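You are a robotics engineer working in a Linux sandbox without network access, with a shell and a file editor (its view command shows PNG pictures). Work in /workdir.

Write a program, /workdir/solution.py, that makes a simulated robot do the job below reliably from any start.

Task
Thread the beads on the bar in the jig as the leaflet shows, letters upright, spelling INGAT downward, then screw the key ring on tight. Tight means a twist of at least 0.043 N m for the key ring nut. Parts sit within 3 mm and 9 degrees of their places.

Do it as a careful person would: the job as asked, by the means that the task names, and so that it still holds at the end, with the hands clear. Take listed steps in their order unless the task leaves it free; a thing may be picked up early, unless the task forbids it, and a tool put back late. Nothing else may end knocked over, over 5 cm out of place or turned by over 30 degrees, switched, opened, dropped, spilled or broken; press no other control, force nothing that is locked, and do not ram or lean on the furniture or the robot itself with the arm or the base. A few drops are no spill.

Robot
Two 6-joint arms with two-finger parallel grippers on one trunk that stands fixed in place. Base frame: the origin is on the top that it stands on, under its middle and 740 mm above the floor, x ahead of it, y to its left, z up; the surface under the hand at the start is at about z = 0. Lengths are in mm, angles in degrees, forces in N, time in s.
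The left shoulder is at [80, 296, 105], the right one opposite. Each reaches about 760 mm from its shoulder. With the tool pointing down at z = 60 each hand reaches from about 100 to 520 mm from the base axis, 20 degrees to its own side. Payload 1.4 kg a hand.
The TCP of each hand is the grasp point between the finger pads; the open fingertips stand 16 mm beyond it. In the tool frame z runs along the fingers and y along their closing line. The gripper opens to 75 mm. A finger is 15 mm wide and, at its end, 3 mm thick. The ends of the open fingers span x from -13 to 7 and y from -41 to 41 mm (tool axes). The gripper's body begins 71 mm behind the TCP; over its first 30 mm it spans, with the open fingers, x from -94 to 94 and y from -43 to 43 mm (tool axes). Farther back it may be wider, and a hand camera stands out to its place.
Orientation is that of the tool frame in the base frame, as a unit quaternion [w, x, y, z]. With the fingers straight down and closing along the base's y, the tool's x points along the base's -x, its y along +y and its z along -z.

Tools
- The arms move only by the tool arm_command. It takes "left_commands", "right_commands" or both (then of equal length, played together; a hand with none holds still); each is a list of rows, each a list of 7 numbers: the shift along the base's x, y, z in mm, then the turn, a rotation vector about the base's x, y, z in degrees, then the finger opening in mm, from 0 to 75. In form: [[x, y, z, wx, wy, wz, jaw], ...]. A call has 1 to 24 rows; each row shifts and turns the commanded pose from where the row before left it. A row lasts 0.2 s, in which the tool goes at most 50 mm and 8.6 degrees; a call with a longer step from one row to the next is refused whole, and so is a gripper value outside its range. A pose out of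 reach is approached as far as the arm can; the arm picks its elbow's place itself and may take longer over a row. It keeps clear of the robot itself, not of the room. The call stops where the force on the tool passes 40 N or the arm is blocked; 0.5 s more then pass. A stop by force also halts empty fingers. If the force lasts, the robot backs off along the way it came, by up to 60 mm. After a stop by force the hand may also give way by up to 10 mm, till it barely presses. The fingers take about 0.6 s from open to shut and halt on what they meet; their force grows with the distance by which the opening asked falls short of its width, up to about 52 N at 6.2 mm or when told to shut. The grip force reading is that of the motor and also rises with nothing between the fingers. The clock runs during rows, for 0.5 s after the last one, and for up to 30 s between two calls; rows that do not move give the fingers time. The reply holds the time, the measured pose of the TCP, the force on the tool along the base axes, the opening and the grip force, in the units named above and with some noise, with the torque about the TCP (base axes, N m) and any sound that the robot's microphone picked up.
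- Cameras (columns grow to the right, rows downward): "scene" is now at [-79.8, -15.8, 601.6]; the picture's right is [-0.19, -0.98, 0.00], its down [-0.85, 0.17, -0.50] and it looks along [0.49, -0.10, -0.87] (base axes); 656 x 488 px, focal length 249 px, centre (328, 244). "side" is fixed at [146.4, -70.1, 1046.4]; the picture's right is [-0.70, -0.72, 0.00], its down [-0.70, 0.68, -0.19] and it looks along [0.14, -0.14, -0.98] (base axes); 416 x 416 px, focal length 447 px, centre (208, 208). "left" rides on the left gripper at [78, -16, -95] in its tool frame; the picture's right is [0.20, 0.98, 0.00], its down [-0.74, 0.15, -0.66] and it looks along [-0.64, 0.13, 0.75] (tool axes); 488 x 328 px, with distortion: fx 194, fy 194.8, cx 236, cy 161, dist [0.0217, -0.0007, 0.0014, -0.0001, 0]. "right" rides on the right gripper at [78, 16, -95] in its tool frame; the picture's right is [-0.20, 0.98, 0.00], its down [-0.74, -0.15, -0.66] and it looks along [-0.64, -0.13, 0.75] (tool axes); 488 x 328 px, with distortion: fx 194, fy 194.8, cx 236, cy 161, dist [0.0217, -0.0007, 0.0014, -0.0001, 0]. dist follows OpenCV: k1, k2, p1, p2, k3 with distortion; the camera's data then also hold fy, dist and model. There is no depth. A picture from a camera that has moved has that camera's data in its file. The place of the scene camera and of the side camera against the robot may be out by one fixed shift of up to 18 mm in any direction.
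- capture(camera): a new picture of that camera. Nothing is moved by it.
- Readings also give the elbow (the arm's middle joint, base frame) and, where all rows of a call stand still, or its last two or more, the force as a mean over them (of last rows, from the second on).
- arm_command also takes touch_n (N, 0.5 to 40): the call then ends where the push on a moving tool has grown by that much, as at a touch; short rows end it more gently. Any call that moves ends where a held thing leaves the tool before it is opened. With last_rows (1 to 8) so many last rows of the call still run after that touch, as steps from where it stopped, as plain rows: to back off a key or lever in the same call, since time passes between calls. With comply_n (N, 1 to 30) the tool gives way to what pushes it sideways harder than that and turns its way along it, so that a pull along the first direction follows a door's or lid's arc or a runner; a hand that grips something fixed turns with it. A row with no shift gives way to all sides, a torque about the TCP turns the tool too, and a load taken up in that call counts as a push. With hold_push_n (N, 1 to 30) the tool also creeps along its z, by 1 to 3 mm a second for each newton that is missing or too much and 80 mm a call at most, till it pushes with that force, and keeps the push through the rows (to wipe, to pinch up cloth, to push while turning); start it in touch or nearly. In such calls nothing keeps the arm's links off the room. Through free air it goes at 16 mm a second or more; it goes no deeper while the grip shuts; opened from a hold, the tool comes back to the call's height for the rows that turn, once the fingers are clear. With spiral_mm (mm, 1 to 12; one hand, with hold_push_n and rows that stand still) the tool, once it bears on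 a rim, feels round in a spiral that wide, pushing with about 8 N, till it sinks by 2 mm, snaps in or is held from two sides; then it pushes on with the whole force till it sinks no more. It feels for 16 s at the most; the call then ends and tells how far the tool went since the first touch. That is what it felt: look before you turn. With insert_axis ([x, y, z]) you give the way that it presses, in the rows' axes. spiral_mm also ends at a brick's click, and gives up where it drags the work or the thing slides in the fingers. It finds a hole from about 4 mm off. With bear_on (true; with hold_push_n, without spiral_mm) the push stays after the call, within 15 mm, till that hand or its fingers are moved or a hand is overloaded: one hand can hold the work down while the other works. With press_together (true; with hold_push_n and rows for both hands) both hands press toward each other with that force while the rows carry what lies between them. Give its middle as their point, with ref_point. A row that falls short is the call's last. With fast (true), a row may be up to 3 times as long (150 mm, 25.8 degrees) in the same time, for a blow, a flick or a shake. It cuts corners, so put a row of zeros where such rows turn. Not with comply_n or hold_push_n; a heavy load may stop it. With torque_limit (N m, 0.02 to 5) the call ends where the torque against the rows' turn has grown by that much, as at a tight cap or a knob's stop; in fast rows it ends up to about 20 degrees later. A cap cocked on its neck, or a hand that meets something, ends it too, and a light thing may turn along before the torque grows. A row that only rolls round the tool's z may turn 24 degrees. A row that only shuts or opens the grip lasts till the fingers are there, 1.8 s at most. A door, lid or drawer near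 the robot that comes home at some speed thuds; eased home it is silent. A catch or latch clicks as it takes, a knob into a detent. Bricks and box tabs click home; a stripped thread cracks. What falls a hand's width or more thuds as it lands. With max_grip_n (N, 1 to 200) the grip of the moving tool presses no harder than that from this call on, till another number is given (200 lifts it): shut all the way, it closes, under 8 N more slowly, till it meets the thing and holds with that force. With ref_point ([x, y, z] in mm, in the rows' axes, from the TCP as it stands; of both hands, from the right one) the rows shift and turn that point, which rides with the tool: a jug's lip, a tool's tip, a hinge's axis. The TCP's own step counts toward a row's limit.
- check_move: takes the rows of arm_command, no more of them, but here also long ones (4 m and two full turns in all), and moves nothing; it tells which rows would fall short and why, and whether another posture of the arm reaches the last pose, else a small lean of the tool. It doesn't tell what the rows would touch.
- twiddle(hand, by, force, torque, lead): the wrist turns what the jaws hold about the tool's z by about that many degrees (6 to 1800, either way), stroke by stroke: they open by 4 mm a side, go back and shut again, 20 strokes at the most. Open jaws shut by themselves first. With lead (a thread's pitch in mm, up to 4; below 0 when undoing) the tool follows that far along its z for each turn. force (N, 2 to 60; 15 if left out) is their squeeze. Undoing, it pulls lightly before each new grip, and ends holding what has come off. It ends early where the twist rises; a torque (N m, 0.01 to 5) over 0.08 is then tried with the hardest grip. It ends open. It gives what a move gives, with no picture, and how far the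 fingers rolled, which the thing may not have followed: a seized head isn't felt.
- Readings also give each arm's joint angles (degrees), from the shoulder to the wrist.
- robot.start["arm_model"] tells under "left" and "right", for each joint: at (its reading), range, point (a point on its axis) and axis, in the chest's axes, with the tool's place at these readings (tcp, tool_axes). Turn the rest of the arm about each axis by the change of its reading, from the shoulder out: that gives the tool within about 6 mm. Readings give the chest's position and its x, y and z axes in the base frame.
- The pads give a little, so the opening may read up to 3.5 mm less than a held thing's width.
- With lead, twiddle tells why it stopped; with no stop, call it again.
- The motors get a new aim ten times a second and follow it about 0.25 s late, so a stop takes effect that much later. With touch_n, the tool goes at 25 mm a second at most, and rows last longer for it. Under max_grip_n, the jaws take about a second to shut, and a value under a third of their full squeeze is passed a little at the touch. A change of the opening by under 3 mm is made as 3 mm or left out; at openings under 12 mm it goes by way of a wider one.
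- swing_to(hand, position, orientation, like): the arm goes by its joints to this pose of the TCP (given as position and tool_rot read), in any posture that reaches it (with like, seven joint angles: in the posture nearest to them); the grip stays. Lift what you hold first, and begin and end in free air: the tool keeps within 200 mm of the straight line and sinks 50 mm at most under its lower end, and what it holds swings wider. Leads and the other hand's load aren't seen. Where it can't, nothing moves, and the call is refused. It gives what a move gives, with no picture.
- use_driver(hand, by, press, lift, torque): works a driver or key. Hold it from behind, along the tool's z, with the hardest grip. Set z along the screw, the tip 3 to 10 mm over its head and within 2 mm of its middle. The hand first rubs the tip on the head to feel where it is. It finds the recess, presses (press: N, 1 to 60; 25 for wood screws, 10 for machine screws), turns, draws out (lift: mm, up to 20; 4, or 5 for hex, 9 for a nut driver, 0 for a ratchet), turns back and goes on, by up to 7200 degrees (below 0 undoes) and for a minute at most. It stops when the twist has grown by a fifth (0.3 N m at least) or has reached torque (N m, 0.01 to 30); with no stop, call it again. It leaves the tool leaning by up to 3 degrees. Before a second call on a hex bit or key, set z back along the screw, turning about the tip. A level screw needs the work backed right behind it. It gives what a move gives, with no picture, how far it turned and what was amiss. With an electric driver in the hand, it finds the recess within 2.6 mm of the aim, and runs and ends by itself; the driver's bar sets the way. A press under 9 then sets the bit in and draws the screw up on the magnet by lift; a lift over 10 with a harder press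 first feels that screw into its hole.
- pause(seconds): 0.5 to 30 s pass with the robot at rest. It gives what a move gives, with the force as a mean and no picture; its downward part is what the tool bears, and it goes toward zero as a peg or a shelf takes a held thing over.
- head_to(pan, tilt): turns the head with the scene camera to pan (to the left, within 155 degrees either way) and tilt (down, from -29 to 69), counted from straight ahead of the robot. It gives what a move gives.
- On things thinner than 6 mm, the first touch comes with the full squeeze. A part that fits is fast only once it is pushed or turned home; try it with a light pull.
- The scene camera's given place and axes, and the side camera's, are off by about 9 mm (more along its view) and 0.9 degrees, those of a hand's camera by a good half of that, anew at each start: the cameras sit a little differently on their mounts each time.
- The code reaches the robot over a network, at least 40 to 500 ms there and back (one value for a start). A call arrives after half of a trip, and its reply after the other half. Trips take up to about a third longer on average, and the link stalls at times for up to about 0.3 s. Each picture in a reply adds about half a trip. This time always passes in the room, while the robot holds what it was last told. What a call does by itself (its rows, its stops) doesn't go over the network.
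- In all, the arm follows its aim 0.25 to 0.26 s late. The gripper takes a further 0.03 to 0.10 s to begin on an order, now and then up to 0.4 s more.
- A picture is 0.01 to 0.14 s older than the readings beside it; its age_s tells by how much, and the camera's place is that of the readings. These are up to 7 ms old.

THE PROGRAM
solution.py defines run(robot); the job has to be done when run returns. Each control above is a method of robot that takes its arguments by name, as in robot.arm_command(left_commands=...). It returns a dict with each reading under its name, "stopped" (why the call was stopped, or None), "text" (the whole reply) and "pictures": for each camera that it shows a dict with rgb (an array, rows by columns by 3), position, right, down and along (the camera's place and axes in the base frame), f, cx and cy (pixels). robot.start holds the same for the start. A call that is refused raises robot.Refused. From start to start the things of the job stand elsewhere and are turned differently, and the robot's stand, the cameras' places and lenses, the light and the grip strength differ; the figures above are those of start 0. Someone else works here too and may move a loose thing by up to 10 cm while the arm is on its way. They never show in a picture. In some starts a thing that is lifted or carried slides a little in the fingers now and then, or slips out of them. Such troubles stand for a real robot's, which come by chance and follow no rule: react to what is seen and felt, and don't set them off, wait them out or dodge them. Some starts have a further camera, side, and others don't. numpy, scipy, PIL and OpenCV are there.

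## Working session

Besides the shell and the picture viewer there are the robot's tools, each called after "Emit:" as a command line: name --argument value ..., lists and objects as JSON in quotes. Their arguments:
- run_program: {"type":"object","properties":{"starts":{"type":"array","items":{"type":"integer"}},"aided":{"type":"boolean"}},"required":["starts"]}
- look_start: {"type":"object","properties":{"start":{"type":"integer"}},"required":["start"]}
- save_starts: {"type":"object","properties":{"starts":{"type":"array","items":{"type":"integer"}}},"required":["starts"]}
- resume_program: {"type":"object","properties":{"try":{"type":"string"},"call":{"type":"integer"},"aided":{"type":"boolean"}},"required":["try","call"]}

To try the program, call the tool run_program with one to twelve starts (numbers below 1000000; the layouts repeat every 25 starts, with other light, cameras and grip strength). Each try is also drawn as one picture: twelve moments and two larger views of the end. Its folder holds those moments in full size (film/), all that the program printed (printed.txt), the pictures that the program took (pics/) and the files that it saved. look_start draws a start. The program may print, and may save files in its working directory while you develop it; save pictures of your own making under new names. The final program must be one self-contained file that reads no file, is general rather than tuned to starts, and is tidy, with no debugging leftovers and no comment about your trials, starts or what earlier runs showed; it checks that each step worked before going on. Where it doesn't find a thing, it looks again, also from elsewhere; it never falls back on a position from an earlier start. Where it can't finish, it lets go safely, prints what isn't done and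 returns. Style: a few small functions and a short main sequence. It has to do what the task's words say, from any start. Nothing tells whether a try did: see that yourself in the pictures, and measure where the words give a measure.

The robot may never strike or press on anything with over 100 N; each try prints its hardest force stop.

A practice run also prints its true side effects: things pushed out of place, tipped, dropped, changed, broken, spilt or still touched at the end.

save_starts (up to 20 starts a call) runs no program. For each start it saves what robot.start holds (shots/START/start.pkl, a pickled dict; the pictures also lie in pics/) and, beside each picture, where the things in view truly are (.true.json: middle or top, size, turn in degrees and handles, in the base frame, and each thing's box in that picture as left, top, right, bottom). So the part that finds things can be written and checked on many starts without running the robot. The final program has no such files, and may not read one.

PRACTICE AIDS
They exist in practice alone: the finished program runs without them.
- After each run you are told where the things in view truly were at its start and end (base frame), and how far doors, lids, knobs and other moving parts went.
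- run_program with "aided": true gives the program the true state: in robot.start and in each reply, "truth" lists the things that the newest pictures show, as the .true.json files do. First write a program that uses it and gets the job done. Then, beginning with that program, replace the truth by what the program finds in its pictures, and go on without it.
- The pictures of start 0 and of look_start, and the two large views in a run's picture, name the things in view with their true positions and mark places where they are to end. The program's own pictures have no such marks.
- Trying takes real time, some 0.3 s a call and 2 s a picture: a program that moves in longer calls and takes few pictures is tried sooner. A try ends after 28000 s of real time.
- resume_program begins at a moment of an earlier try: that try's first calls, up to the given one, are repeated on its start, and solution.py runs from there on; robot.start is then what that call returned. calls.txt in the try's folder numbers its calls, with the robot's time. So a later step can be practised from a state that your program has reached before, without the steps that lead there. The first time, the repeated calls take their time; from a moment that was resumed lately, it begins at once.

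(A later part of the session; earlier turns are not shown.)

```bash
cd /workdir; ls; wc -l src/*.py dev/*.py; cat src/00_head.py src/10_kin.py src/20_view.py src/30_arm.py
```

```text
a1.py
a2.py
a3.py
a4.py
a5.py
a6.py
an.py
b1.py
b2.py
dev
ds.py
f1.py
f2.py
f3.py
g1.py
g2.py
g3.py
g4.py
g5.py
k1.py
lib.py
mk.sh
p1.py
p2.py
p3.py
p4.py
p5.py
p6.py
pics
runs
shots
solution.py
src
src_old1
src_old2
start0
t1.py
t10.py
t11.py
t12.py
t13.py
t14.py
t15.py
t2.py
t3.py
t4.py
t5.py
t6.py
t7.py
t8.py
t9.py
tmp
tools.py
v1.py
v2.py
v3.py
v4.py
v5.py
v6.py
v7.py
  123 src/00_head.py
   62 src/10_kin.py
  237 src/20_view.py
  178 src/30_arm.py
  109 src/50_parts.py
  106 src/55_sight.py
  119 src/60_bench.py
   73 src/65_find.py
  107 src/70_plan.py
  131 src/80_handle.py
   34 src/85_screw.py
   15 src/90_main.py
   44 dev/base0.py
   43 dev/cheat.py
   12 dev/e10.py
   23 dev/e11.py
   16 dev/e2.py
   23 dev/e3.py
   15 dev/e4.py
   52 dev/e5.py
   28 dev/e6.py
   17 dev/e7.py
   17 dev/e8.py
   15 dev/e9.py
   24 dev/full.py
   57 dev/harness.py
 1680 total
"""Threads the charm's beads on the bar in the jig and screws the key ring on.

The grid on the bead board gives each hand picture its true pose. From such pictures the
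arms are calibrated, and all places are kept in the board's frame (mm; z = 0 on the table,
y toward the leaflet). A pose is a 4 x 4 matrix.
"""
import itertools
from collections import namedtuple
from contextlib import suppress

import cv2
import numpy as np
from numpy.linalg import inv, norm
from scipy.optimize import least_squares, minimize
from scipy.spatial.distance import cdist
from scipy.spatial.transform import Rotation

# From the bar's foot up, as on the leaflet: colour, shape and letter.
CHARM = [("red", "flower", ""), ("purple", "cube", "T"), ("blue", "cube", "A"), ("green", "cube", "G"),
         ("yellow", "cube", "N"), ("pink", "cube", "I"), ("white", "round", ""), ("steel", "nut", "")]
SPARES = [("orange", "cube", "S"), ("teal", "cube", "E")]

X, Y, Z = np.eye(3)
BOARD_HALF, BOARD_TOP = np.array([280.0, 115.0]), 8.0
JIG_HALF, JIG_TOP = np.array([35.0, 25.0]), 30.0
BAR, BAR_TOP = np.array([0.0, -20.0]), 142.0
FOOT_TOP, BEAD, KEY_RING_TOP = 35.0, 14.0, 178.0
CUSHION, WALL = np.array([220.0, -45.0]), 385.0
LEAFLET_HALF, LEAFLET_DEPTH, LEAFLET_BACK, LEAFLET_HEIGHT = 210.0, 135.0, 193.0, 265.0


class Trouble(Exception):
    """A step did not work out."""


# ---------------------------------------------------------------- geometry

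def pose(rot=np.eye(3), at=(0, 0, 0)):
    rot, at = np.asarray(rot, float), np.asarray(at, float)
    out = np.zeros(np.broadcast_shapes(rot.shape[:-2], at.shape[:-1]) + (4, 4))
    out[..., :3, :3], out[..., :3, 3], out[..., 3, 3] = rot, at, 1
    return out


def turn(vector):
    """The rotation matrices of rotation vectors in degrees."""
    vector = np.asarray(vector, float)
    rots = Rotation.from_rotvec(np.radians(vector.reshape(-1, 3))).as_matrix()
    return rots.reshape(vector.shape + (3,))


def spin(axis, degrees):
    return turn(np.multiply.outer(degrees, axis))


def turn_of(frames):
    """The rotation vectors of poses or rotation matrices, in degrees."""
    rots = Rotation.from_matrix(frames[..., :3, :3].reshape(-1, 3, 3))
    return rots.as_rotvec(degrees=True).reshape(frames.shape[:-2] + (3,))


def shifted(frames, by):
    return pose(frames[..., :3, :3], frames[..., :3, 3] + by)


def change(old, new):
    """Shift and turn from one pose to another, as in a row of arm_command."""
    return np.concatenate([(new - old)[..., :3, 3], turn_of(new @ inv(old))], -1)


def moved(frames, by):
    """Poses after such a change."""
    return pose(turn(by[..., 3:]) @ frames[..., :3, :3], frames[..., :3, 3] + by[..., :3])


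def apply(frames, points):
    at = frames[..., :3, 3] if np.ndim(points) == 1 else frames[..., None, :3, 3]
    return np.asarray(points, float) @ frames[..., :3, :3].swapaxes(-1, -2) + at


def span(low, high, step):
    return np.linspace(low, high, int(np.ceil(abs(high - low) / step)) + 1)


def lattice(*axes):
    return np.stack(np.meshgrid(*axes, indexing="ij"), -1).reshape(-1, len(axes)).astype(float)


def circle(radius, height, count=24):
    return spin(Z, np.arange(count) * 360 / count) @ [radius, 0, height]


def outline(half, step):
    """Points along a level rectangle's sides, and their outward normals."""
    points, normals = [], []
    for axis, sign in itertools.product((0, 1), (1, -1)):
        normal, along = sign * np.eye(3)[axis], np.eye(3)[1 - axis]
        for s in span(3 - half[1 - axis], half[1 - axis] - 3, step):
            points.append(normal * half[axis] + along * s)
            normals.append(normal)
    return np.array(points), np.array(normals)


def block(half, top):
    """The corners of a box that stands on the table."""
    return lattice([-1, 1], [-1, 1], [0, 1]) * [*half, top]


def box_gap(points, middle, half):
    beyond = abs(points - middle) - half
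    return norm(np.maximum(beyond, 0), axis=-1) + np.minimum(beyond.max(-1), 0)


def pole_gap(points, place, radius, top):
    aside, above = norm(points[..., :2] - place, axis=-1) - radius, points[..., 2] - top
    return np.hypot(np.maximum(aside, 0), np.maximum(above, 0)) + np.minimum(np.maximum(aside, above), 0)


def ground(places):
    inside = np.minimum(BOARD_HALF[0] - abs(places[..., 0]), BOARD_HALF[1] - abs(places[..., 1]))
    return BOARD_TOP * np.clip(inside - 0.5, 0, 1)


# ---------------------------------------------------------------- kinematics

UPPER_ARM, FOREARM, CROOK, WRIST_DROP = 264.0, 252.24, 13.76, 74.0
SHOULDER, WRIST = np.array([20.0, 0, 105]), np.array([-44.0, 0, -166.25])
DOWN = np.diag([-1.0, 1, -1])
LOW_STOP = np.array([-125.0, -45, 2, -88, -88, -118])
HIGH_STOP = np.array([125.0, 118, 175, 88, 88, 118])


def skeleton(q):
    """Shoulder, elbow, forearm's end and wrist in the frame of the arm's foot."""
    lean = np.radians(np.cumsum(q[..., 1:4], -1) - [0, CROOK, 0])
    links = np.stack([np.sin(lean), 0 * lean, np.cos(lean)], -1) * [[UPPER_ARM], [FOREARM], [WRIST_DROP]]
    points = SHOULDER + np.cumsum(np.concatenate([0 * links[..., :1, :], links], -2), -2)
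    return points @ spin(Z, -q[..., 0])


def tool_of(q):
    """The tool's pose in the frame of the arm's foot."""
    rot = (spin(Z, q[..., 0]) @ spin(Y, q[..., 1:4].sum(-1) - 180) @ spin(X, -q[..., 4])
           @ spin(Z, -q[..., 5]) @ DOWN)
    return pose(rot, skeleton(q)[..., 3, :] - rot @ WRIST)


def joints_of(tool):
    """The joint angles for poses of the tool; far beyond the stops if out of reach."""
    wrist = apply(tool, WRIST)
    pan = np.arctan2(wrist[..., 1], wrist[..., 0])
    rot = spin(Z, -np.degrees(pan)) @ tool[..., :3, :3] @ DOWN
    pitch = np.arctan2(rot[..., 0, 2], rot[..., 2, 2])
    out = norm(wrist[..., :2], axis=-1) - SHOULDER[0] + WRIST_DROP * np.sin(pitch)
    up = wrist[..., 2] - SHOULDER[2] + WRIST_DROP * np.cos(pitch)
    cosine = (out ** 2 + up ** 2 - UPPER_ARM ** 2 - FOREARM ** 2) / (2 * UPPER_ARM * FOREARM)
    bend = np.arccos(np.clip(cosine, -1, 1))
    lift = np.arctan2(out, up) - np.arctan2(FOREARM * np.sin(bend), UPPER_ARM + FOREARM * np.cos(bend))
    q = np.degrees(np.stack([pan, lift, bend, pitch - lift - bend + np.pi,
                             np.arcsin(np.clip(rot[..., 1, 2], -1, 1)),
                             np.arctan2(-rot[..., 1, 0], rot[..., 1, 1])], -1))
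    return q + [0, 0, CROOK, -CROOK, 0, 0] - 999.0 * (cosine[..., None] > 0.98)


def leeway(q):
    """Degrees to the nearest stop, beyond what friction takes."""
    return np.minimum(q - LOW_STOP, HIGH_STOP - q).min(-1) - 1.5


def loads(q):
    """How much the arm's weight bears on each joint, roughly from -1 to 1."""
    lean = np.radians(np.cumsum(q[..., 1:4], -1))
    sine, sideways, none = np.sin(lean), np.radians(q[..., 4]), 0 * q[..., 0]
    hand = sine[..., 2] * (1 + np.cos(sideways)) / 2
    return np.stack([none, (sine[..., 0] + sine[..., 1]) / 2, sine[..., 1] + 0.3 * hand - 1, hand,
                     -np.sin(sideways) * np.cos(lean[..., 2]), none], -1)


def friction(q):
    """By how many degrees each joint trails its aim."""
    _, elbow, _, wrist = skeleton(q * [0, 1, 1, 1, 1, 1])[:, 0] - SHOULDER[0]
    return np.array([0.42, 0.15 + abs(0.0015 * elbow + 0.0029 * wrist),
                     0.2 + 0.0034 * abs(wrist - elbow), 1.0, 0.7, 0.9])


# ---------------------------------------------------------------- pictures

class View:
    """A picture without distortion, and the pose of its camera."""

    def __init__(self, picture):
        self.lens = np.array([[picture["f"], 0, picture["cx"]],
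                              [0, picture.get("fy", picture["f"]), picture["cy"]], [0, 0, 1.0]])
        rgb = picture["rgb"].astype(np.float32)
        if picture.get("dist") is not None:
            maps = cv2.initUndistortRectifyMap(self.lens, np.array(picture["dist"], float), None,
                                               self.lens, rgb.shape[1::-1], cv2.CV_32F)
            rgb = cv2.remap(rgb, *maps, cv2.INTER_CUBIC, borderMode=cv2.BORDER_REPLICATE)
        self.rgb = np.clip(rgb, 0, 255)
        self.grey = np.log(self.rgb.mean(2) + 8)
        self.hidden = np.zeros(self.grey.shape, bool)
        axes = np.array([picture["right"], picture["down"], picture["along"]]).T
        self.pose = pose(Rotation.from_matrix(axes).as_matrix(), picture["position"])

    def pixels(self, points):
        seen = (np.asarray(points, float) - self.pose[:3, 3]) @ self.pose[:3, :3] @ self.lens.T
        return np.where(seen[..., 2:] > 5, seen[..., :2] / np.maximum(seen[..., 2:], 5), -9e3)

    def rays(self, pixels):
        """Directions in the camera's own axes."""
        pixels = np.asarray(pixels, float)
        return np.concatenate([pixels, np.ones_like(pixels[..., :1])], -1) @ inv(self.lens).T

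    def on_level(self, pixels, height):
        way = self.rays(pixels) @ self.pose[:3, :3].T
        return self.pose[:3, 3] + way * (height - self.pose[2, 3]) / np.minimum(way[..., 2:], -1e-3)

    def hide(self, corners):
        self.hidden = self.hidden | self.covered(corners)

    def covered(self, corners):
        """The pixels that a convex body covers, as far as it lies before the camera."""
        local = apply(inv(self.pose), corners)
        front, back = local[local[:, 2] > 10], local[local[:, 2] <= 10]
        share = (front[:, None, 2:] - 10) / (front[:, None, 2:] - back[:, 2:])
        local = np.vstack([front, (front[:, None] + share * (back - front[:, None])).reshape(-1, 3)])
        mask = np.zeros(self.grey.shape, np.uint8)
        if len(local):
            hull = cv2.convexHull(np.round(self.pixels(apply(self.pose, local)) * 8).astype(np.int32))
            cv2.fillConvexPoly(mask, hull, 1, shift=3)
        return mask > 0

    def sample(self, image, points):
        """The values of an image at points in space; NaN outside of the picture."""
        where = self.pixels(points).astype(np.float32)
        flat = np.resize(where.reshape(-1, 2), (-(-where.size // 2000), 1000, 2))
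        values = cv2.remap(image, flat, None, cv2.INTER_LINEAR, borderValue=(np.nan,) * 4)
        return values.reshape(-1, *image.shape[2:])[:where.size // 2].reshape(
            where.shape[:-1] + image.shape[2:])


def board_match(view, frames):
    """How well the edges of board and jig show, for each of some poses of the board."""
    image = np.where(view.hidden, np.nan, view.grey)

    def grey(points):
        return view.sample(image, apply(frames, points))

    edge, out = outline(BOARD_HALF, 5)
    around = np.fmax(grey(edge + 4 * out + BOARD_TOP * Z), grey(edge + 4 * out))
    score = np.nansum(np.clip(around - grey(edge - 4 * out + BOARD_TOP * Z), 0, 0.6), 1)
    edge, out = outline(JIG_HALF, 2.5)
    edge = edge + [*BAR, JIG_TOP]
    return score + np.nansum(np.clip(grey(edge - 4 * out) - grey(edge + 4 * out), 0, 0.6), 1)


def find_board(view):
    """The board's pose in the frame of the scene view, and how well it shows there."""
    step = 5.0
    xs, ys = span(-200, 900, step), span(-800, 800, step)
    top = view.sample(view.grey, lattice(xs, ys, [BOARD_TOP]).reshape(len(xs), len(ys), 3))
    middle = np.nanmean(np.nanpercentile(top, [15, 85]))
    bright = np.nan_to_num(np.clip((top - middle) / 0.3, -1, 1))
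    cells = lattice(*[span(-340, 340, step)] * 2, [0])
    best = (-np.inf,)
    for yaw in range(0, 180, 3):
        gap = (np.abs(cells @ turn(Z * yaw))[:, :2] - BOARD_HALF).max(1)
        kernel = 1.0 * ((gap > 0) & (gap < 25)) - 0.4 * (gap < 0)
        match = cv2.filter2D(bright, -1, kernel.reshape(137, 137), borderType=cv2.BORDER_CONSTANT)
        i, j = np.unravel_index(match.argmax(), match.shape)
        best = max(best, (match[i, j], xs[i], ys[j], yaw))
    _, x, y, yaw = best
    yaw += 180 * (turn(Z * yaw)[:2, 1] @ [x, y] < 0)
    found = np.array([x, y, 0, yaw])
    for reach in (12, 6, 3, 1.5):
        tries = found + lattice(*[np.linspace(-reach, reach, 5)] * 3, np.linspace(-1, 1, 5) * reach / 5)
        score = board_match(view, pose(spin(Z, tries[:, 3]), tries[:, :3]))
        found = tries[np.argsort(score)[-5:]].mean(0)
    return pose(turn(Z * found[3]), found[:3]), score.max()


def find_leaflet(view):
    """The pose of the middle of the leaflet's front edge; the view is in the board's frame."""
    blue = np.log(view.rgb[..., 2] + 8) - np.log(view.rgb[..., 0] + 8)
    up = np.array([0, LEAFLET_DEPTH, LEAFLET_HEIGHT])
    way = up / norm(up)
    foot = np.outer(span(-200, 200, 8), X)
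    side = np.outer(span(0.05, 0.95, 0.03), up)
    edge = np.vstack([foot, foot + up, side + LEAFLET_HALF * X, side - LEAFLET_HALF * X])
    out = np.repeat([-way, way, X, -X], [len(foot), len(foot), len(side), len(side)], 0)

    def match(tries):
        rots = spin(Z, -tries[:, 2])
        inner, outer = ((edge + s * out) @ rots + (tries * [1, 1, 0])[:, None] for s in (-4, 4))
        paper = view.sample(blue, inner) - view.sample(blue, outer)
        light = view.sample(view.grey, inner) - view.sample(view.grey, outer)
        return np.nansum(np.clip(paper, 0, 0.2) + np.clip(light, 0, 0.15), 1)

    tries = lattice(span(-200, 200, 8), span(125, 260, 5), span(-15, 15, 1.5))
    found = tries[np.concatenate([match(part) for part in np.array_split(tries, 20)]).argmax()]
    tries = found + lattice(span(-8, 8, 2), span(-5, 5, 1), span(-1.5, 1.5, 0.5))
    x, y, yaw = tries[np.argsort(match(tries))[-10:]].mean(0)
    return pose(turn(Z * yaw), (x, y, 0))


def grid_points(view):
    """Points on thin bright lines: their pixels, the lines' normals, strength and ground."""
    smooth = cv2.GaussianBlur(view.grey, (0, 0), 1.1)
    gx, gy, xx, yy, xy = (cv2.Sobel(smooth, -1, a, b, scale=(a + b) / 8)
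                          for a, b in ((1, 0), (0, 1), (2, 0), (0, 2), (1, 1)))
    spread = np.hypot((xx - yy) / 2, xy)
    strength = spread - (xx + yy) / 2
    angle = np.arctan2(-2 * xy, yy - xx) / 2
    normal = np.dstack([np.cos(angle), np.sin(angle)])
    offset = (gx * normal[..., 0] + gy * normal[..., 1]) / np.maximum(strength, 1e-6)
    ground = cv2.medianBlur(view.grey, 5)
< truncated lines 405-406 >
... > 0.005) & (spread > 0.3 * strength)
    good[:3] = good[view.hidden] = good[:, :3] = good[:, -3:] = False
    pixels = np.argwhere(good)[:, ::-1] + offset[good, None] * normal[good]
    return pixels, normal[good], strength[good], ground[good]


class GridFit:
    """Fits a view's pose to the board's 10 mm grid, from one patch outward."""
    ORIGIN = np.array([0.0, 5.0, BOARD_TOP])

    def __init__(self, view):
        pixels, normal, strength, ground = grid_points(view)
        self.start = shifted(view.pose, -self.ORIGIN)
        rays, places = view.rays(pixels), view.on_level(pixels, BOARD_TOP)
        across = np.c_[normal, -(normal * rays[:, :2]).sum(1)] @ view.pose[:3, :3].T
        slant = np.arctan2(abs(across[:, 1]), abs(across[:, 0])) - np.pi / 4
        depth = (places - view.pose[:3, 3]) @ view.pose[:3, 2]
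        good = ((abs(places[:, :2]) < BOARD_HALF + 12).all(1) & (abs(slant) > 0.35)
                & (depth ** 2 < 3 * view.lens[0, 0] * self.start[2, 3]))
        if good.sum() < 200:
            raise Trouble("no grid in view")
        good &= ground < np.percentile(ground[good], 30) + 0.5
        good &= strength >= np.sort(strength[good])[-3000:][0]
        self.rays, self.places = rays[good], (places[good] - self.ORIGIN)[:, :2]
        self.axis = (slant[good] > 0).astype(int)
        self.weight = np.minimum(strength[good] / np.percentile(strength[good], 75), 1) ** 2

    def step(self, camera, weight, scale, lines=None):
        way, index = self.rays @ camera[:3, :3].T, (np.arange(len(self.axis)), self.axis)
        reach = -way * camera[2, 3] / way[:, 2:]
        place = (reach + camera[:3, 3])[index]
        self.miss = (place + 5) % 10 - 5 if lines is None else place - lines
        slope = np.eye(3)[self.axis]
        slope[:, 2] = -way[index] / way[:, 2]
        jac = np.c_[slope, np.radians(np.cross(reach, slope))]
        weighted = jac.T * weight / (1 + (self.miss / scale) ** 2) ** 2
        self.firmness = weighted @ jac + np.diag([0.001] * 3 + [0.03] * 3)
        return moved(camera, -np.linalg.solve(self.firmness, weighted @ self.miss))

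    def grow(self, seed):
        far = norm(self.places - seed, axis=1)
        lines, weight = np.zeros(len(far)), self.weight * (far < 30)
        for axis in (0, 1):
            some = (self.axis == axis) & (far < 30)
            waves = lattice(*[np.linspace(-0.024, 0.024, 17)] * 2) + np.eye(2)[axis] / 10
            phases = waves @ (self.places[some] - seed).T
            sums = np.exp(2j * np.pi * phases) @ self.weight[some]
            count = phases[abs(sums).argmax()] - np.angle(sums[abs(sums).argmax()]) / 2 / np.pi
            lines[some] = 10 * (np.round(count) + np.round(seed[axis] / 10))
            weight[some] *= abs(count - np.round(count)) < 0.2
        camera = self.start
        for scale in (100, 100, 2):
            camera = self.step(camera, weight, scale, lines)
        for radius, scale in itertools.product((35, 45, 60, 80, 110, 150, 220, 600, 600), (1.5, 0.8)):
            camera = self.step(camera, self.weight * (far < radius), scale)
        hits = np.bincount(self.axis, self.weight * np.cos(self.miss * np.pi / 5), 2)
        return camera, (hits / (np.bincount(self.axis, self.weight, 2) + 10)).min()

    def solve(self):
        """The camera's pose, but for whole cells of the grid."""
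        seeds = self.places[::max(1, len(self.places) // 60)]
        near = norm(self.places - seeds[:, None], axis=2) < 30
        rich = np.minimum(near @ (self.weight * self.axis), near @ (self.weight * (1 - self.axis)))
        for _ in range(4):
            seed = seeds[rich.argmax()]
            rich[norm(seeds - seed, axis=1) < 30] = -1
            camera, score = self.grow(seed)
            if score > 0.75:
                cells = np.round((camera - self.start)[:2, 3] / 10)
                return shifted(camera, self.ORIGIN - [*cells * 10, 0])
        raise Trouble("the grid does not fit")


def fix_on_grid(view, doubt):
    """Sets the view's true pose, which lies about doubt mm from the present one.

    Gives the matrix that weighs an error of this pose, as a shift and a turn.
    """
    fit = GridFit(view)
    guess, view.pose = view.pose, fit.solve()
    shifts = 10 * lattice(*[span(-1, 1, 1 / (1 + doubt // 4))] * 2, [0]) * (1 + doubt // 4)
    score = board_match(view, pose(at=-shifts))
    score -= (norm(shifts + (view.pose - guess)[:3, 3] * [1, 1, 0], axis=1) / doubt) ** 2 / 2
    view.pose = shifted(view.pose, shifts[score.argmax()])
    miss = change(guess, view.pose)
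    if score.max() - np.sort(score)[-2] < 3 or max(abs(miss[2]), 2 * norm(miss[3:])) > 4 * doubt:
        view.pose = guess
        raise Trouble("the grid leaves the camera's place in doubt")
    return np.linalg.cholesky(inv(inv(fit.firmness) + np.diag([0.4] * 3 + [0.13] * 3) ** 2)).T


def find_fingertips(brightest):
    """The pixels of the open fingers' two tips, in the brightest of many grey pictures."""
    smooth = cv2.resize(brightest, None, fx=4, fy=4, interpolation=cv2.INTER_CUBIC)
    tips = []
    for left, right in ((150, 236), (236, 330)):
        patch = np.exp(smooth[400:800, 4 * left:4 * right])
        dark, bright = np.percentile(patch[-80:], 10), np.percentile(patch[:200], 20)
        labels = cv2.connectedComponents((patch < (dark + bright) / 2).astype(np.uint8))[1]
        rows, columns = np.nonzero(labels == np.bincount(labels[-1])[1:].argmax() + 1)
        end = rows < rows.min() + 8
        tips.append((np.array([columns[end].mean() + 4 * left, rows[end].mean() + 400]) - 1.5) / 4)
    return np.array(tips)


# ---------------------------------------------------------------- arms

FINGERTIPS = np.array([[5.7, -39.05, 16], [5.7, 39.05, 16]])
FINGER = np.array([[-6, 0, 17], [7, 0, 17], [7, 4, 17], [-6, 4, 17],
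                   [-60, 0, -62], [14, 0, -62], [14, 34, -62], [-60, 34, -62.0]])
RAIL = lattice([-60, 16], [-75, 75], [-60, -85])
MIRROR = np.array([[1, 1, 1, 1], [1, -1, 1, 1]])
FINGER_BALLS = np.array([[3.5, 1, 12.5, 3.5], [-3, 1, 12.5, 3.5], [2, 2, 2, 6], [-10, 2, 2, 6],
                         [1, 4, -13, 9], [-16, 4, -13, 9], [-1, 7, -33, 13], [-27, 7, -33, 13],
                         [-2, 17, -60, 18], [-30, 17, -58, 21], [-56, 16, -62, 18], [-80, 16, -68, 16]])
HAND_BALLS = np.array([[-24, 25, -82, 23], [-24, -25, -82, 23], [-66, 25, -86, 25], [-66, -25, -86, 25],
                       [-44, 0, -118, 33], [-44, 0, -166, 40], [0, 6, -116, 12], [25, 9, -115, 12],
                       [50, 12, -114, 12], [85, 16, -108, 21.0]])
LINK_SHARES = np.vstack([np.linspace(*np.eye(4)[i:i + 2], 6)[1:] for i in (0, 1)] + [[0, 0, 0.5, 0.5]])
USUAL_ERRORS = np.array([[0, 0, 0, 0, 0, 0], [0, 0, 0, 0, 0, 0], [0, 0.6, -0.6, 0.9, -0.6, 0], [0] * 6])
ERROR_SIZES = np.array([[20, 20, 10, 1, 1, 1], [0.5, 1, 1, 4, 1, 2], [0.5] * 6, [4, 4, 10, 0.5, 0.5, 0.5]])


class Arm:
    """One arm: its calibration, its camera, and moves that make up for the joints' friction."""

    def __init__(self, robot, side, board):
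        self.robot, self.side = robot, side
        self.foot = pose(at=(60, 300 if side == "left" else -300, 0))
        self.stand = inv(board) @ self.foot
        self.read(robot.start)
        self.aim, self.ways, self.stuck, self.jaw = self.q, np.zeros(6), np.zeros(6), 75.0
        self.eye = View(robot.start["pictures"][side])
        self.mount = inv(self.foot @ tool_of(self.q)) @ self.eye.pose
        self.errors, self.rest, self.fixes = USUAL_ERRORS, np.zeros(6), []
        self.brightest, self.tips, self.balance = self.eye.grey, None, 0
        self.load, self.held = None, None

    def read(self, reply):
        rot = Rotation.from_quat(np.roll(reply[self.side + "_tool_rot"], -1)).as_matrix()
        self.q = joints_of(inv(self.foot) @ pose(rot, reply[self.side + "_position"]))
        self.opening, self.reply = reply[self.side + "_opening"], reply

    def model(self, q, errors):
        """The true poses of the tool, and the camera's in the tool's frame."""
        stand, offset, sag, mount = errors
        return (moved(self.stand, stand) @ tool_of(q + offset + sag * loads(q)),
                self.mount @ moved(np.eye(4), mount))

    def tool(self, q=None):
        return moved(self.model(self.q if q is None else q, self.errors)[0], self.rest)

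    def camera(self, tools):
        return tools @ self.mount @ moved(np.eye(4), self.errors[3])

    def joints(self, tools):
        stand, offset, sag, _ = self.errors
        q = joints_of(inv(moved(self.stand, stand)) @ moved(tools, -self.rest))
        return q - offset - sag * loads(q - offset)

    def heading(self, places):
        """The direction from the arm's foot to places, in degrees."""
        way = np.asarray(places)[..., :2] - self.stand[:2, 3]
        return np.degrees(np.arctan2(way[..., 1], way[..., 0]))

    def margin(self):
        """The room to keep around the arm, which is less once it is calibrated."""
        return 18 if len(self.fixes) > 2 else 45

    def calibrate(self):
        """Fits the errors of stand, joints and camera mount to the fixed pictures."""
        q, cameras, weights = map(np.array, zip(*self.fixes[:15], *self.fixes[15:][-45:]))

        def misses(flat):
            tools, mount = self.model(q, flat.reshape(4, 6))
            tips = []
            if self.tips is not None:
                self.eye.pose = mount
                tips = (self.eye.pixels(FINGERTIPS) - self.tips).ravel()
            return np.r_[(weights @ change(tools @ mount, cameras)[..., None]).ravel(),
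                         np.repeat(tips, 8), (flat - USUAL_ERRORS.ravel()) / ERROR_SIZES.ravel()]

        self.errors = least_squares(misses, self.errors.ravel(), loss="soft_l1", f_scale=2,
                                    x_scale=ERROR_SIZES.ravel(), ftol=1e-3).x.reshape(4, 6)

    def look(self):
        """A picture by the hand's camera, in its true pose if the grid shows."""
        view = View(self.robot.capture(camera=self.side)["pictures"][self.side])
        view.pose = self.camera(np.eye(4))
        view.hide(RAIL)
        for sign in (1, -1):
            view.hide((FINGER + Y * self.opening / 2) * [1, sign, 1])
        if self.opening > 74:
            self.brightest = np.maximum(self.brightest, view.grey)
        view.pose = self.camera(self.tool())
        try:
            weight = fix_on_grid(view, max(2.0, 15 / (1 + len(self.fixes))))
        except Trouble:
            view.fixed = False
            return view
        if len(self.fixes) < 15 or abs(self.q - self.fixes[-1][0]).max() > 8:
            self.fixes.append((self.q, view.pose, weight))
            self.calibrate()
        tool, mount = self.model(self.q, self.errors)
        self.rest, view.fixed = change(tool, view.pose @ inv(mount)), True
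        return view

    def send(self, path, step=30.0, **options):
        """Goes through joint angles, each joint's aim leading by what its friction takes."""
        aims, here, ways = [self.aim], self.q, np.zeros(6)
        for q in path:
            way = np.sign(q - here) * (abs(q - here) > 0.02)
            aim = np.where(way, q + way * (friction(q) + self.stuck * (way == self.ways)), aims[-1])
            aim = np.clip(aim, LOW_STOP + 0.5, HIGH_STOP - 0.5)
            rough = np.diff(tool_of(np.linspace(aims[-1], aim, 9))[:, :3, 3], axis=0)
            count = max(norm(rough, axis=1).max() * 8 / step, abs(aim - aims[-1]).sum() / 8.4)
            aims += list(np.linspace(aims[-1], aim, int(count) + 2)[1:])
            ways, here = np.where(way, way, ways), q
        frames = tool_of(np.array(aims))
        rows = np.c_[change(frames[:-1], frames[1:]), np.full(len(aims) - 1, self.jaw)]
        before = self.q
        for first in range(0, len(rows), 24):
            self.read(self.robot.arm_command(
                **{self.side + "_commands": rows[first:first + 24].tolist()}, **options))
            if self.reply["stopped"] or "out of reach" in self.reply["text"]:
                self.aim, self.stuck = self.q, np.zeros(6)
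                return False
        ran, slack = abs(self.q - before) > 0.12, friction(self.q)
        self.stuck = np.where(ran | (ways == 0), 0, np.minimum(self.stuck * (ways == self.ways) + 0.15, 0.9))
        self.aim = aims[-1] + 0.3 * (ran * abs(ways)) * (self.q + ways * slack - aims[-1])
        self.aim, self.ways = np.clip(self.aim, self.q - slack - 1, self.q + slack + 1), ways
        return True

    def settle(self, target, allowed, frame=np.eye(4), tries=12):
        """Brings a frame that rides on the tool to within the allowed shifts and turns of a pose.

        Every joint that moves lands a little at random, so each try moves as few as will do.
        """
        for _ in range(tries):
            here = self.tool() @ frame
            miss = change(here, target) / allowed
            if norm(miss) < 1:
                return True
            effect = change(here, self.tool(self.q + np.eye(6)) @ frame) / allowed
            choices = lattice(*[[0, 1]] * 6)[1:]
            effects = choices[..., None] * effect
            steps = np.linalg.solve(effects @ effects.swapaxes(1, 2) + 0.02 * np.eye(6),
                                    (effects @ miss)[..., None])[..., 0]
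            scatter = (0.1 + 0.15 * friction(self.q)) * norm(effect, axis=1)
            cost = norm(steps @ effect - miss, axis=1) ** 2 + choices @ scatter ** 2
            if not self.send([self.q + steps[cost.argmin()]], step=12):
                break
        return norm(change(self.tool() @ frame, target) / allowed) < 1

    def glide(self, target, speed=8.0, **options):
        """Takes the tool in a straight line to a pose, by so many mm a row."""
        here = self.tool()
        way = change(here, target)
        count = int(max(norm(way[:3]) / speed, norm(way[3:]) / 6)) + 1
        path = self.joints(moved(here, np.outer(np.arange(1, count + 1) / count, way)))
        if leeway(path).min() < -4:
            raise Trouble("out of reach")
        return self.send(path, **options)

    def grip(self, jaw, force=15.0):
        """Sets the fingers' opening; gives the one that they reach."""
        self.jaw = float(jaw)
        self.read(self.robot.arm_command(**{self.side + "_commands": [[0.0] * 6 + [self.jaw]] * 2},
                                         max_grip_n=force))
        return self.opening

    def holds(self):
        return self.jaw == 0 and self.opening > 8

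    def balls(self, q, jaw):
        """Centres and radii of balls that cover the arm; the first four cover the fingertips."""
        fingers = np.repeat(FINGER_BALLS + [0, jaw / 2, 0, 0], 2, 0) * np.tile(MIRROR, (len(FINGER_BALLS), 1))
        hand = np.vstack([fingers, HAND_BALLS * MIRROR[int(self.side == "left")]])
        bones = apply(moved(self.stand, self.errors[0]), LINK_SHARES @ skeleton(q))
        return (np.concatenate([apply(self.tool(q), hand[:, :3]), bones], -2),
                np.r_[hand[:, 3], [45.0] * len(LINK_SHARES)])
```

```bash
cd /workdir; cat src/50_parts.py src/55_sight.py
```

```text
# ---------------------------------------------------------------- parts

HOLD = np.array([1.0, 0, 13])
RING_HEIGHT, RING_RADIUS = 20.3, 10.9
RING = circle(RING_RADIUS, 0) @ spin(X, 90) + RING_HEIGHT * Z


def facing(heading, pitch, at=(0, 0, 0)):
    """Poses of the tool that hold a thing at a place; with more pitch the camera is lower."""
    return pose(spin(Z, heading) @ spin(Y, np.negative(pitch)) @ DOWN, at) @ pose(at=-HOLD)


def outside(shape, points):
    """How far points lie outside of a shape."""
    x, y, z = points.T
    radius = np.hypot(x, y)
    if shape == "nut":
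        ring = np.hypot(np.hypot(x, z - RING_HEIGHT) - RING_RADIUS, y) - 1.2
        return np.minimum(np.maximum(radius - 6.8, abs(z) - 7), ring)
    side = {"cube": box_gap(points[:, :2], 0, 5.5) - 1.5, "round": np.hypot(radius, z) - 8.5,
            "flower": radius - 7.8 + 0.7 * np.cos(6 * np.arctan2(y, x))}[shape]
    edge = {"cube": 0.8, "round": 0.1, "flower": 2.5}[shape]
    return box_gap(np.c_[side + 7, z].clip([0, -99], 99), 0, 7 - edge) - edge


def skin(shape):
    """Points on a shape's surface, one to the square millimetre, and their normals."""
    points = lattice(span(-13, 13, 1), span(-9, 9, 1), span(-8, 34, 1))
    points = points[abs(outside(shape, points) + 0.01) < 0.5]
    normals = np.array([outside(shape, points + d) - outside(shape, points - d) for d in np.eye(3) / 10]).T
    normals /= norm(normals, axis=1, keepdims=True) + 1e-9
    return points - normals * outside(shape, points)[:, None], normals


def ink(letter, points, normals):
    """How dark a bead's surface is from its hole and letters, and how that stands out on its face."""
    image = cv2.putText(np.zeros((200, 200), np.uint8), letter or ".", (60, 130), 0, 3.1, 255, 14)
    left, top, width, height = cv2.boundingRect(image)
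    across = left + width / 2 + 10 * (normals[:, 0] * points[:, 1] - normals[:, 1] * points[:, 0])
    down = top + height / 2 - 10 * points[:, 2]
    letters = cv2.GaussianBlur(image, (0, 0), 4)[down.astype(int) % 200, across.astype(int) % 200] / 255
    radius = norm(points[:, :2], axis=1)
    ends = (abs(normals[:, 2]) > 0.8) & (radius < 5)
    sides = (abs(normals[:, :2]).max(1) > 0.99) & (np.sort(abs(points))[:, 1] < 5.5) & bool(letter)
    dark = ends * np.clip(3 - radius, 0, 1) + sides * letters
    return dark, dark - sum(face * dark[face].mean() for face in (ends, sides) if face.any())


class Part:
    """A bead or the nut. Its frame lies in the middle of its body, with z up along its hole."""

    def __init__(self, colour, shape, letter=""):
        self.colour, self.shape = colour, shape
        self.name = "key ring" if shape == "nut" else colour + " bead"
        self.points, self.normals = skin(shape)
        self.dark, self.pattern = np.multiply(ink(letter, self.points, self.normals), shape != "nut")
        self.width = 17.0 if shape in ("flower", "round") else 14.0
        self.reversible = shape != "nut" and letter in "HINOSXZ"
        step = {"cube": 90, "flower": 60, "round": 15, "nut": 180}[shape]
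        ends = spin(X, [0, 180][:1 + self.reversible])
        self.alike = pose(spin(Z, np.arange(0, 360, step))[:, None] @ ends).reshape(-1, 4, 4)
        self.pose, self.sightings = None, []

    def balls(self):
        balls = np.array([[0, 0, 0, 10.0], [0, 0, RING_HEIGHT, 12]])[:1 + (self.shape == "nut")]
        return apply(self.pose, balls[:, :3]), balls[:, 3]

    def flips(self, poses):
        """The quarter turns from each pose to an upright one."""
        up = abs(poses[..., 2, 2]) if self.reversible else poses[..., 2, 2]
        return 1 * (up < (0.9 if self.shape == "round" else 0.7)) + (up < -0.7)

    def resting(self, poses):
        """The poses that the part falls into when let go, and by how many degrees it tips."""
        ups = poses[..., 2, :3]
        faces = np.sign(ups) * np.eye(3)[abs(ups).argmax(-1)]
        if self.shape != "cube":
            faces = np.where(abs(ups[..., 2:]) > 0.75, ups * Z, ups * [1, 1, 0])
        faces = (poses[..., :3, :3] @ faces[..., None])[..., 0]
        faces /= norm(faces, axis=-1, keepdims=True)
        angles = np.degrees(np.arccos(np.clip(faces[..., 2], -1, 1)))
        axes = np.cross(faces, Z)
        tips = turn(axes * (angles / (norm(axes, axis=-1) + 1e-9))[..., None])
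        return self.grounded(pose(tips @ poses[..., :3, :3], poses[..., :3, 3])), angles

    def grounded(self, poses):
        """The poses, moved up or down till the part touches the board or the table."""
        points = apply(poses, self.points[::3])
        return shifted(poses, np.multiply.outer((ground(points) - points[..., 2]).max(-1), Z))

    def put(self, found):
        """Takes a pose, flat if it nearly is, and among those that look alike near to the last."""
        rest, tipping = self.resting(found)
        if tipping < (20 if self.shape == "round" else 8):
            found = rest
        poses, last = found @ self.alike, np.eye(4) if self.pose is None else self.pose
        self.pose = poses[((poses * last)[:, :3, :3].sum((1, 2)) + 9 * (poses[:, 2, 2] > -0.7)).argmax()]

    def grasps(self, pitches):
        """Poses of the tool in the part's frame."""
        step = {"cube": 90, "flower": 30}.get(self.shape, 15)
        grasps = facing(*lattice(np.arange(0, 360, step), pitches).T)
        if self.shape != "nut":
            return grasps
        grasps = shifted(grasps, -1.5 * Z * abs(grasps[:, :1, 1]))
        x, y, z = np.moveaxis(apply(inv(grasps), RING), -1, 0)
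        return grasps[~((abs(y) > 5) & (z < 18) & (x < 8.5) & (x > 0.65 * z - 18)).any(1)]


# ---------------------------------------------------------------- parts in pictures

# Logarithms of red and of blue over green, less those of the board, as real and imaginary part.
TINTS = {"red": 0.84 + 0.15j, "purple": 0.09 + 0.45j, "blue": -0.39 + 0.31j, "green": -0.5 - 0.19j,
         "yellow": 0.06 - 0.82j, "pink": 0.37 + 0.19j, "orange": 0.34 - 0.5j, "teal": -0.83 + 0.06j}
CUBE_FACES = pose(turn([180 * X, 90 * X, -90 * X, 90 * Y, -90 * Y]))


def peaks(image, where, size):
    """How far the pixels of one region rise over all that is wider than size there."""
    image = cv2.GaussianBlur(image, (0, 0), 0.5)
    disc = cv2.getStructuringElement(cv2.MORPH_ELLIPSE, (size, size))
    lowest = cv2.erode(np.where(where, cv2.medianBlur(image, 5), 9), disc)
    return np.where(where, image - cv2.dilate(np.where(where, lowest, -9), disc), np.nan)


def likeness(view, part, far):
    """For each pixel, from -1 to 1, how much it looks like a part at this distance."""
    if part.colour in TINTS:
        ratio = view.tint / TINTS[part.colour]
        like = np.clip(5 * (ratio.real - abs(ratio.imag) / 2 - 0.42), -1, view.colours == part.colour)
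        return np.where(view.hidden, np.maximum(like, 0), like).astype(np.float32)
    size = int(13 * view.lens[0, 0] / far) * 2 + 1
    board = view.covered(block(BOARD_HALF - 1, BOARD_TOP)[1::2]) & ~view.hidden
    table = ~view.covered(block(BOARD_HALF + 1, BOARD_TOP)) & ~view.hidden
    light = peaks(view.grey, board, size) / 0.14 - 2.3
    bluish = peaks(view.tint.imag - view.tint.real, table, size) / 0.04 - 2.5
    plain = 10 * (0.25 - abs(view.tint + 0.05))
    return np.nan_to_num(np.clip(np.minimum(np.fmax(light, bluish), plain), -1, 1)).astype(np.float32)


def sighting(view, part, place):
    """A view, with the images that poses of a part near a place are matched to."""
    level = np.nan_to_num(view.sample(view.grey, place + lattice(*[[-4, 0, 4]] * 3))).mean()
    return view, np.dstack([likeness(view, part, norm(view.pose[:3, 3] - place)), view.grey - level])


def match(part, poses, sighted):
    """The areas in square millimetres that bear out each pose, less those that speak against it."""
    view, images = sighted
    eyes = apply(inv(poses), view.pose[:3, 3])
    far = norm(eyes, axis=1, keepdims=True)
    areas = np.maximum(eyes / far @ part.normals.T, 0) * np.minimum(150 / far.mean(), 1) ** 2
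    like, grey = np.moveaxis(view.sample(images, apply(poses, part.points)), -1, 0)
    return np.nansum(areas * (like * (1 - part.dark) - 4 * part.pattern * grey - 0.5 * part.dark), 1)


def support(part, found, sighted):
    """The share of a part's outline that a picture bears out, less the share that it denies."""
    view, images = sighted
    areas = np.maximum(part.normals @ apply(inv(found), view.pose[:3, 3]), 0) * (1 - part.dark)
    return np.nansum(areas * view.sample(images, apply(found, part.points))[:, 0]) / areas.sum()


def fit(part, place, sightings, dice):
    """The pose on the ground near a place that fits some pictures best."""
    def worth(tries):
        high = (tries[:, 2, 3] - 6.9) % BOARD_TOP
        strain = 6 * np.minimum(high, 2 * (BOARD_TOP - high))
        return sum(match(part, tries, sighted) - strain for sighted in sightings)

    rots = spin(Z, np.arange(0, 1080, 15))[:, None] @ spin(X, [0, 90])
    rots = np.vstack([rots.reshape(-1, 3, 3), Rotation.random(150, random_state=dice).as_matrix()])
    poses = pose(rots, place + dice.normal(0, 1.5, (len(rots), 3)))
    poses = part.grounded(poses if part.pose is None else np.vstack([poses, [part.pose]]))
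    scores = worth(poses)
    for step in np.geomspace(2.5, 0.15, 10):
        if part.shape == "cube" and step < 1.5:
            poses = np.vstack([poses, poses[scores.argmax()] @ CUBE_FACES])
            scores = np.r_[scores, worth(poses[-len(CUBE_FACES):])]
        best = np.argsort(scores)[-int(1 + 8 * step):]
        poses, scores, count = poses[best], scores[best], len(best)
        steps = dice.normal(0, step, (160 // count, count, 6)) * [1, 1, 0, 6, 6, 6]
        tries = part.grounded(moved(poses, steps * (dice.random(steps.shape) < [0.7, 0.7, 0, 0.3, 0.3, 0.6])))
        gains = np.vstack([scores, worth(tries.reshape(-1, 4, 4)).reshape(-1, count)])
        poses, scores = np.vstack([[poses], tries])[gains.argmax(0), range(count)], gains.max(0)
    return poses[scores.argmax()]


def aligned(part, expected, sighted, doubt):
    """A pose, shifted across the line of sight to where the part shows; it is about doubt mm off."""
    sight = expected[:3, 3] - sighted[0].pose[:3, 3]
    across, shift = np.linalg.svd(sight[None])[2][1:], np.zeros(3)
    for step in (1, 0.2):
        shifts = shift + step * lattice(*[span(-6, 6, 1)] * 2) @ across
        scores = match(part, shifted(expected, shifts), sighted) - 4 * (norm(shifts, axis=1) / doubt) ** 2
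        shift = shifts[scores.argmax()]
    return shifted(expected, shift)


def blobs(view, part):
    """The likeliest places on the ground for a part in a view, each with a score."""
    xs, ys = span(-450, 450, 3), span(-300, 240, 3)
    places = lattice(xs, ys, [7])
    places[:, 2] += ground(places)
    like = np.where(view.hidden, -1, likeness(view, part, max(100, 0.9 * view.pose[2, 3])))
    seen = np.nan_to_num(view.sample(like, places), nan=-1).reshape(len(xs), len(ys))
    way = view.pose[:3, 3] - places
    score = cv2.GaussianBlur(seen, (0, 0), 1.4).ravel() + 0.5 * way[:, 2] / norm(way, axis=1) - norm(way, axis=1) / 800
    found = []
    while len(found) < 3 and score.max() > 0:
        found.append((score.max(), places[score.argmax()], view))
        score[norm(places - found[-1][1], axis=1) < 25] = -1
    return found
```

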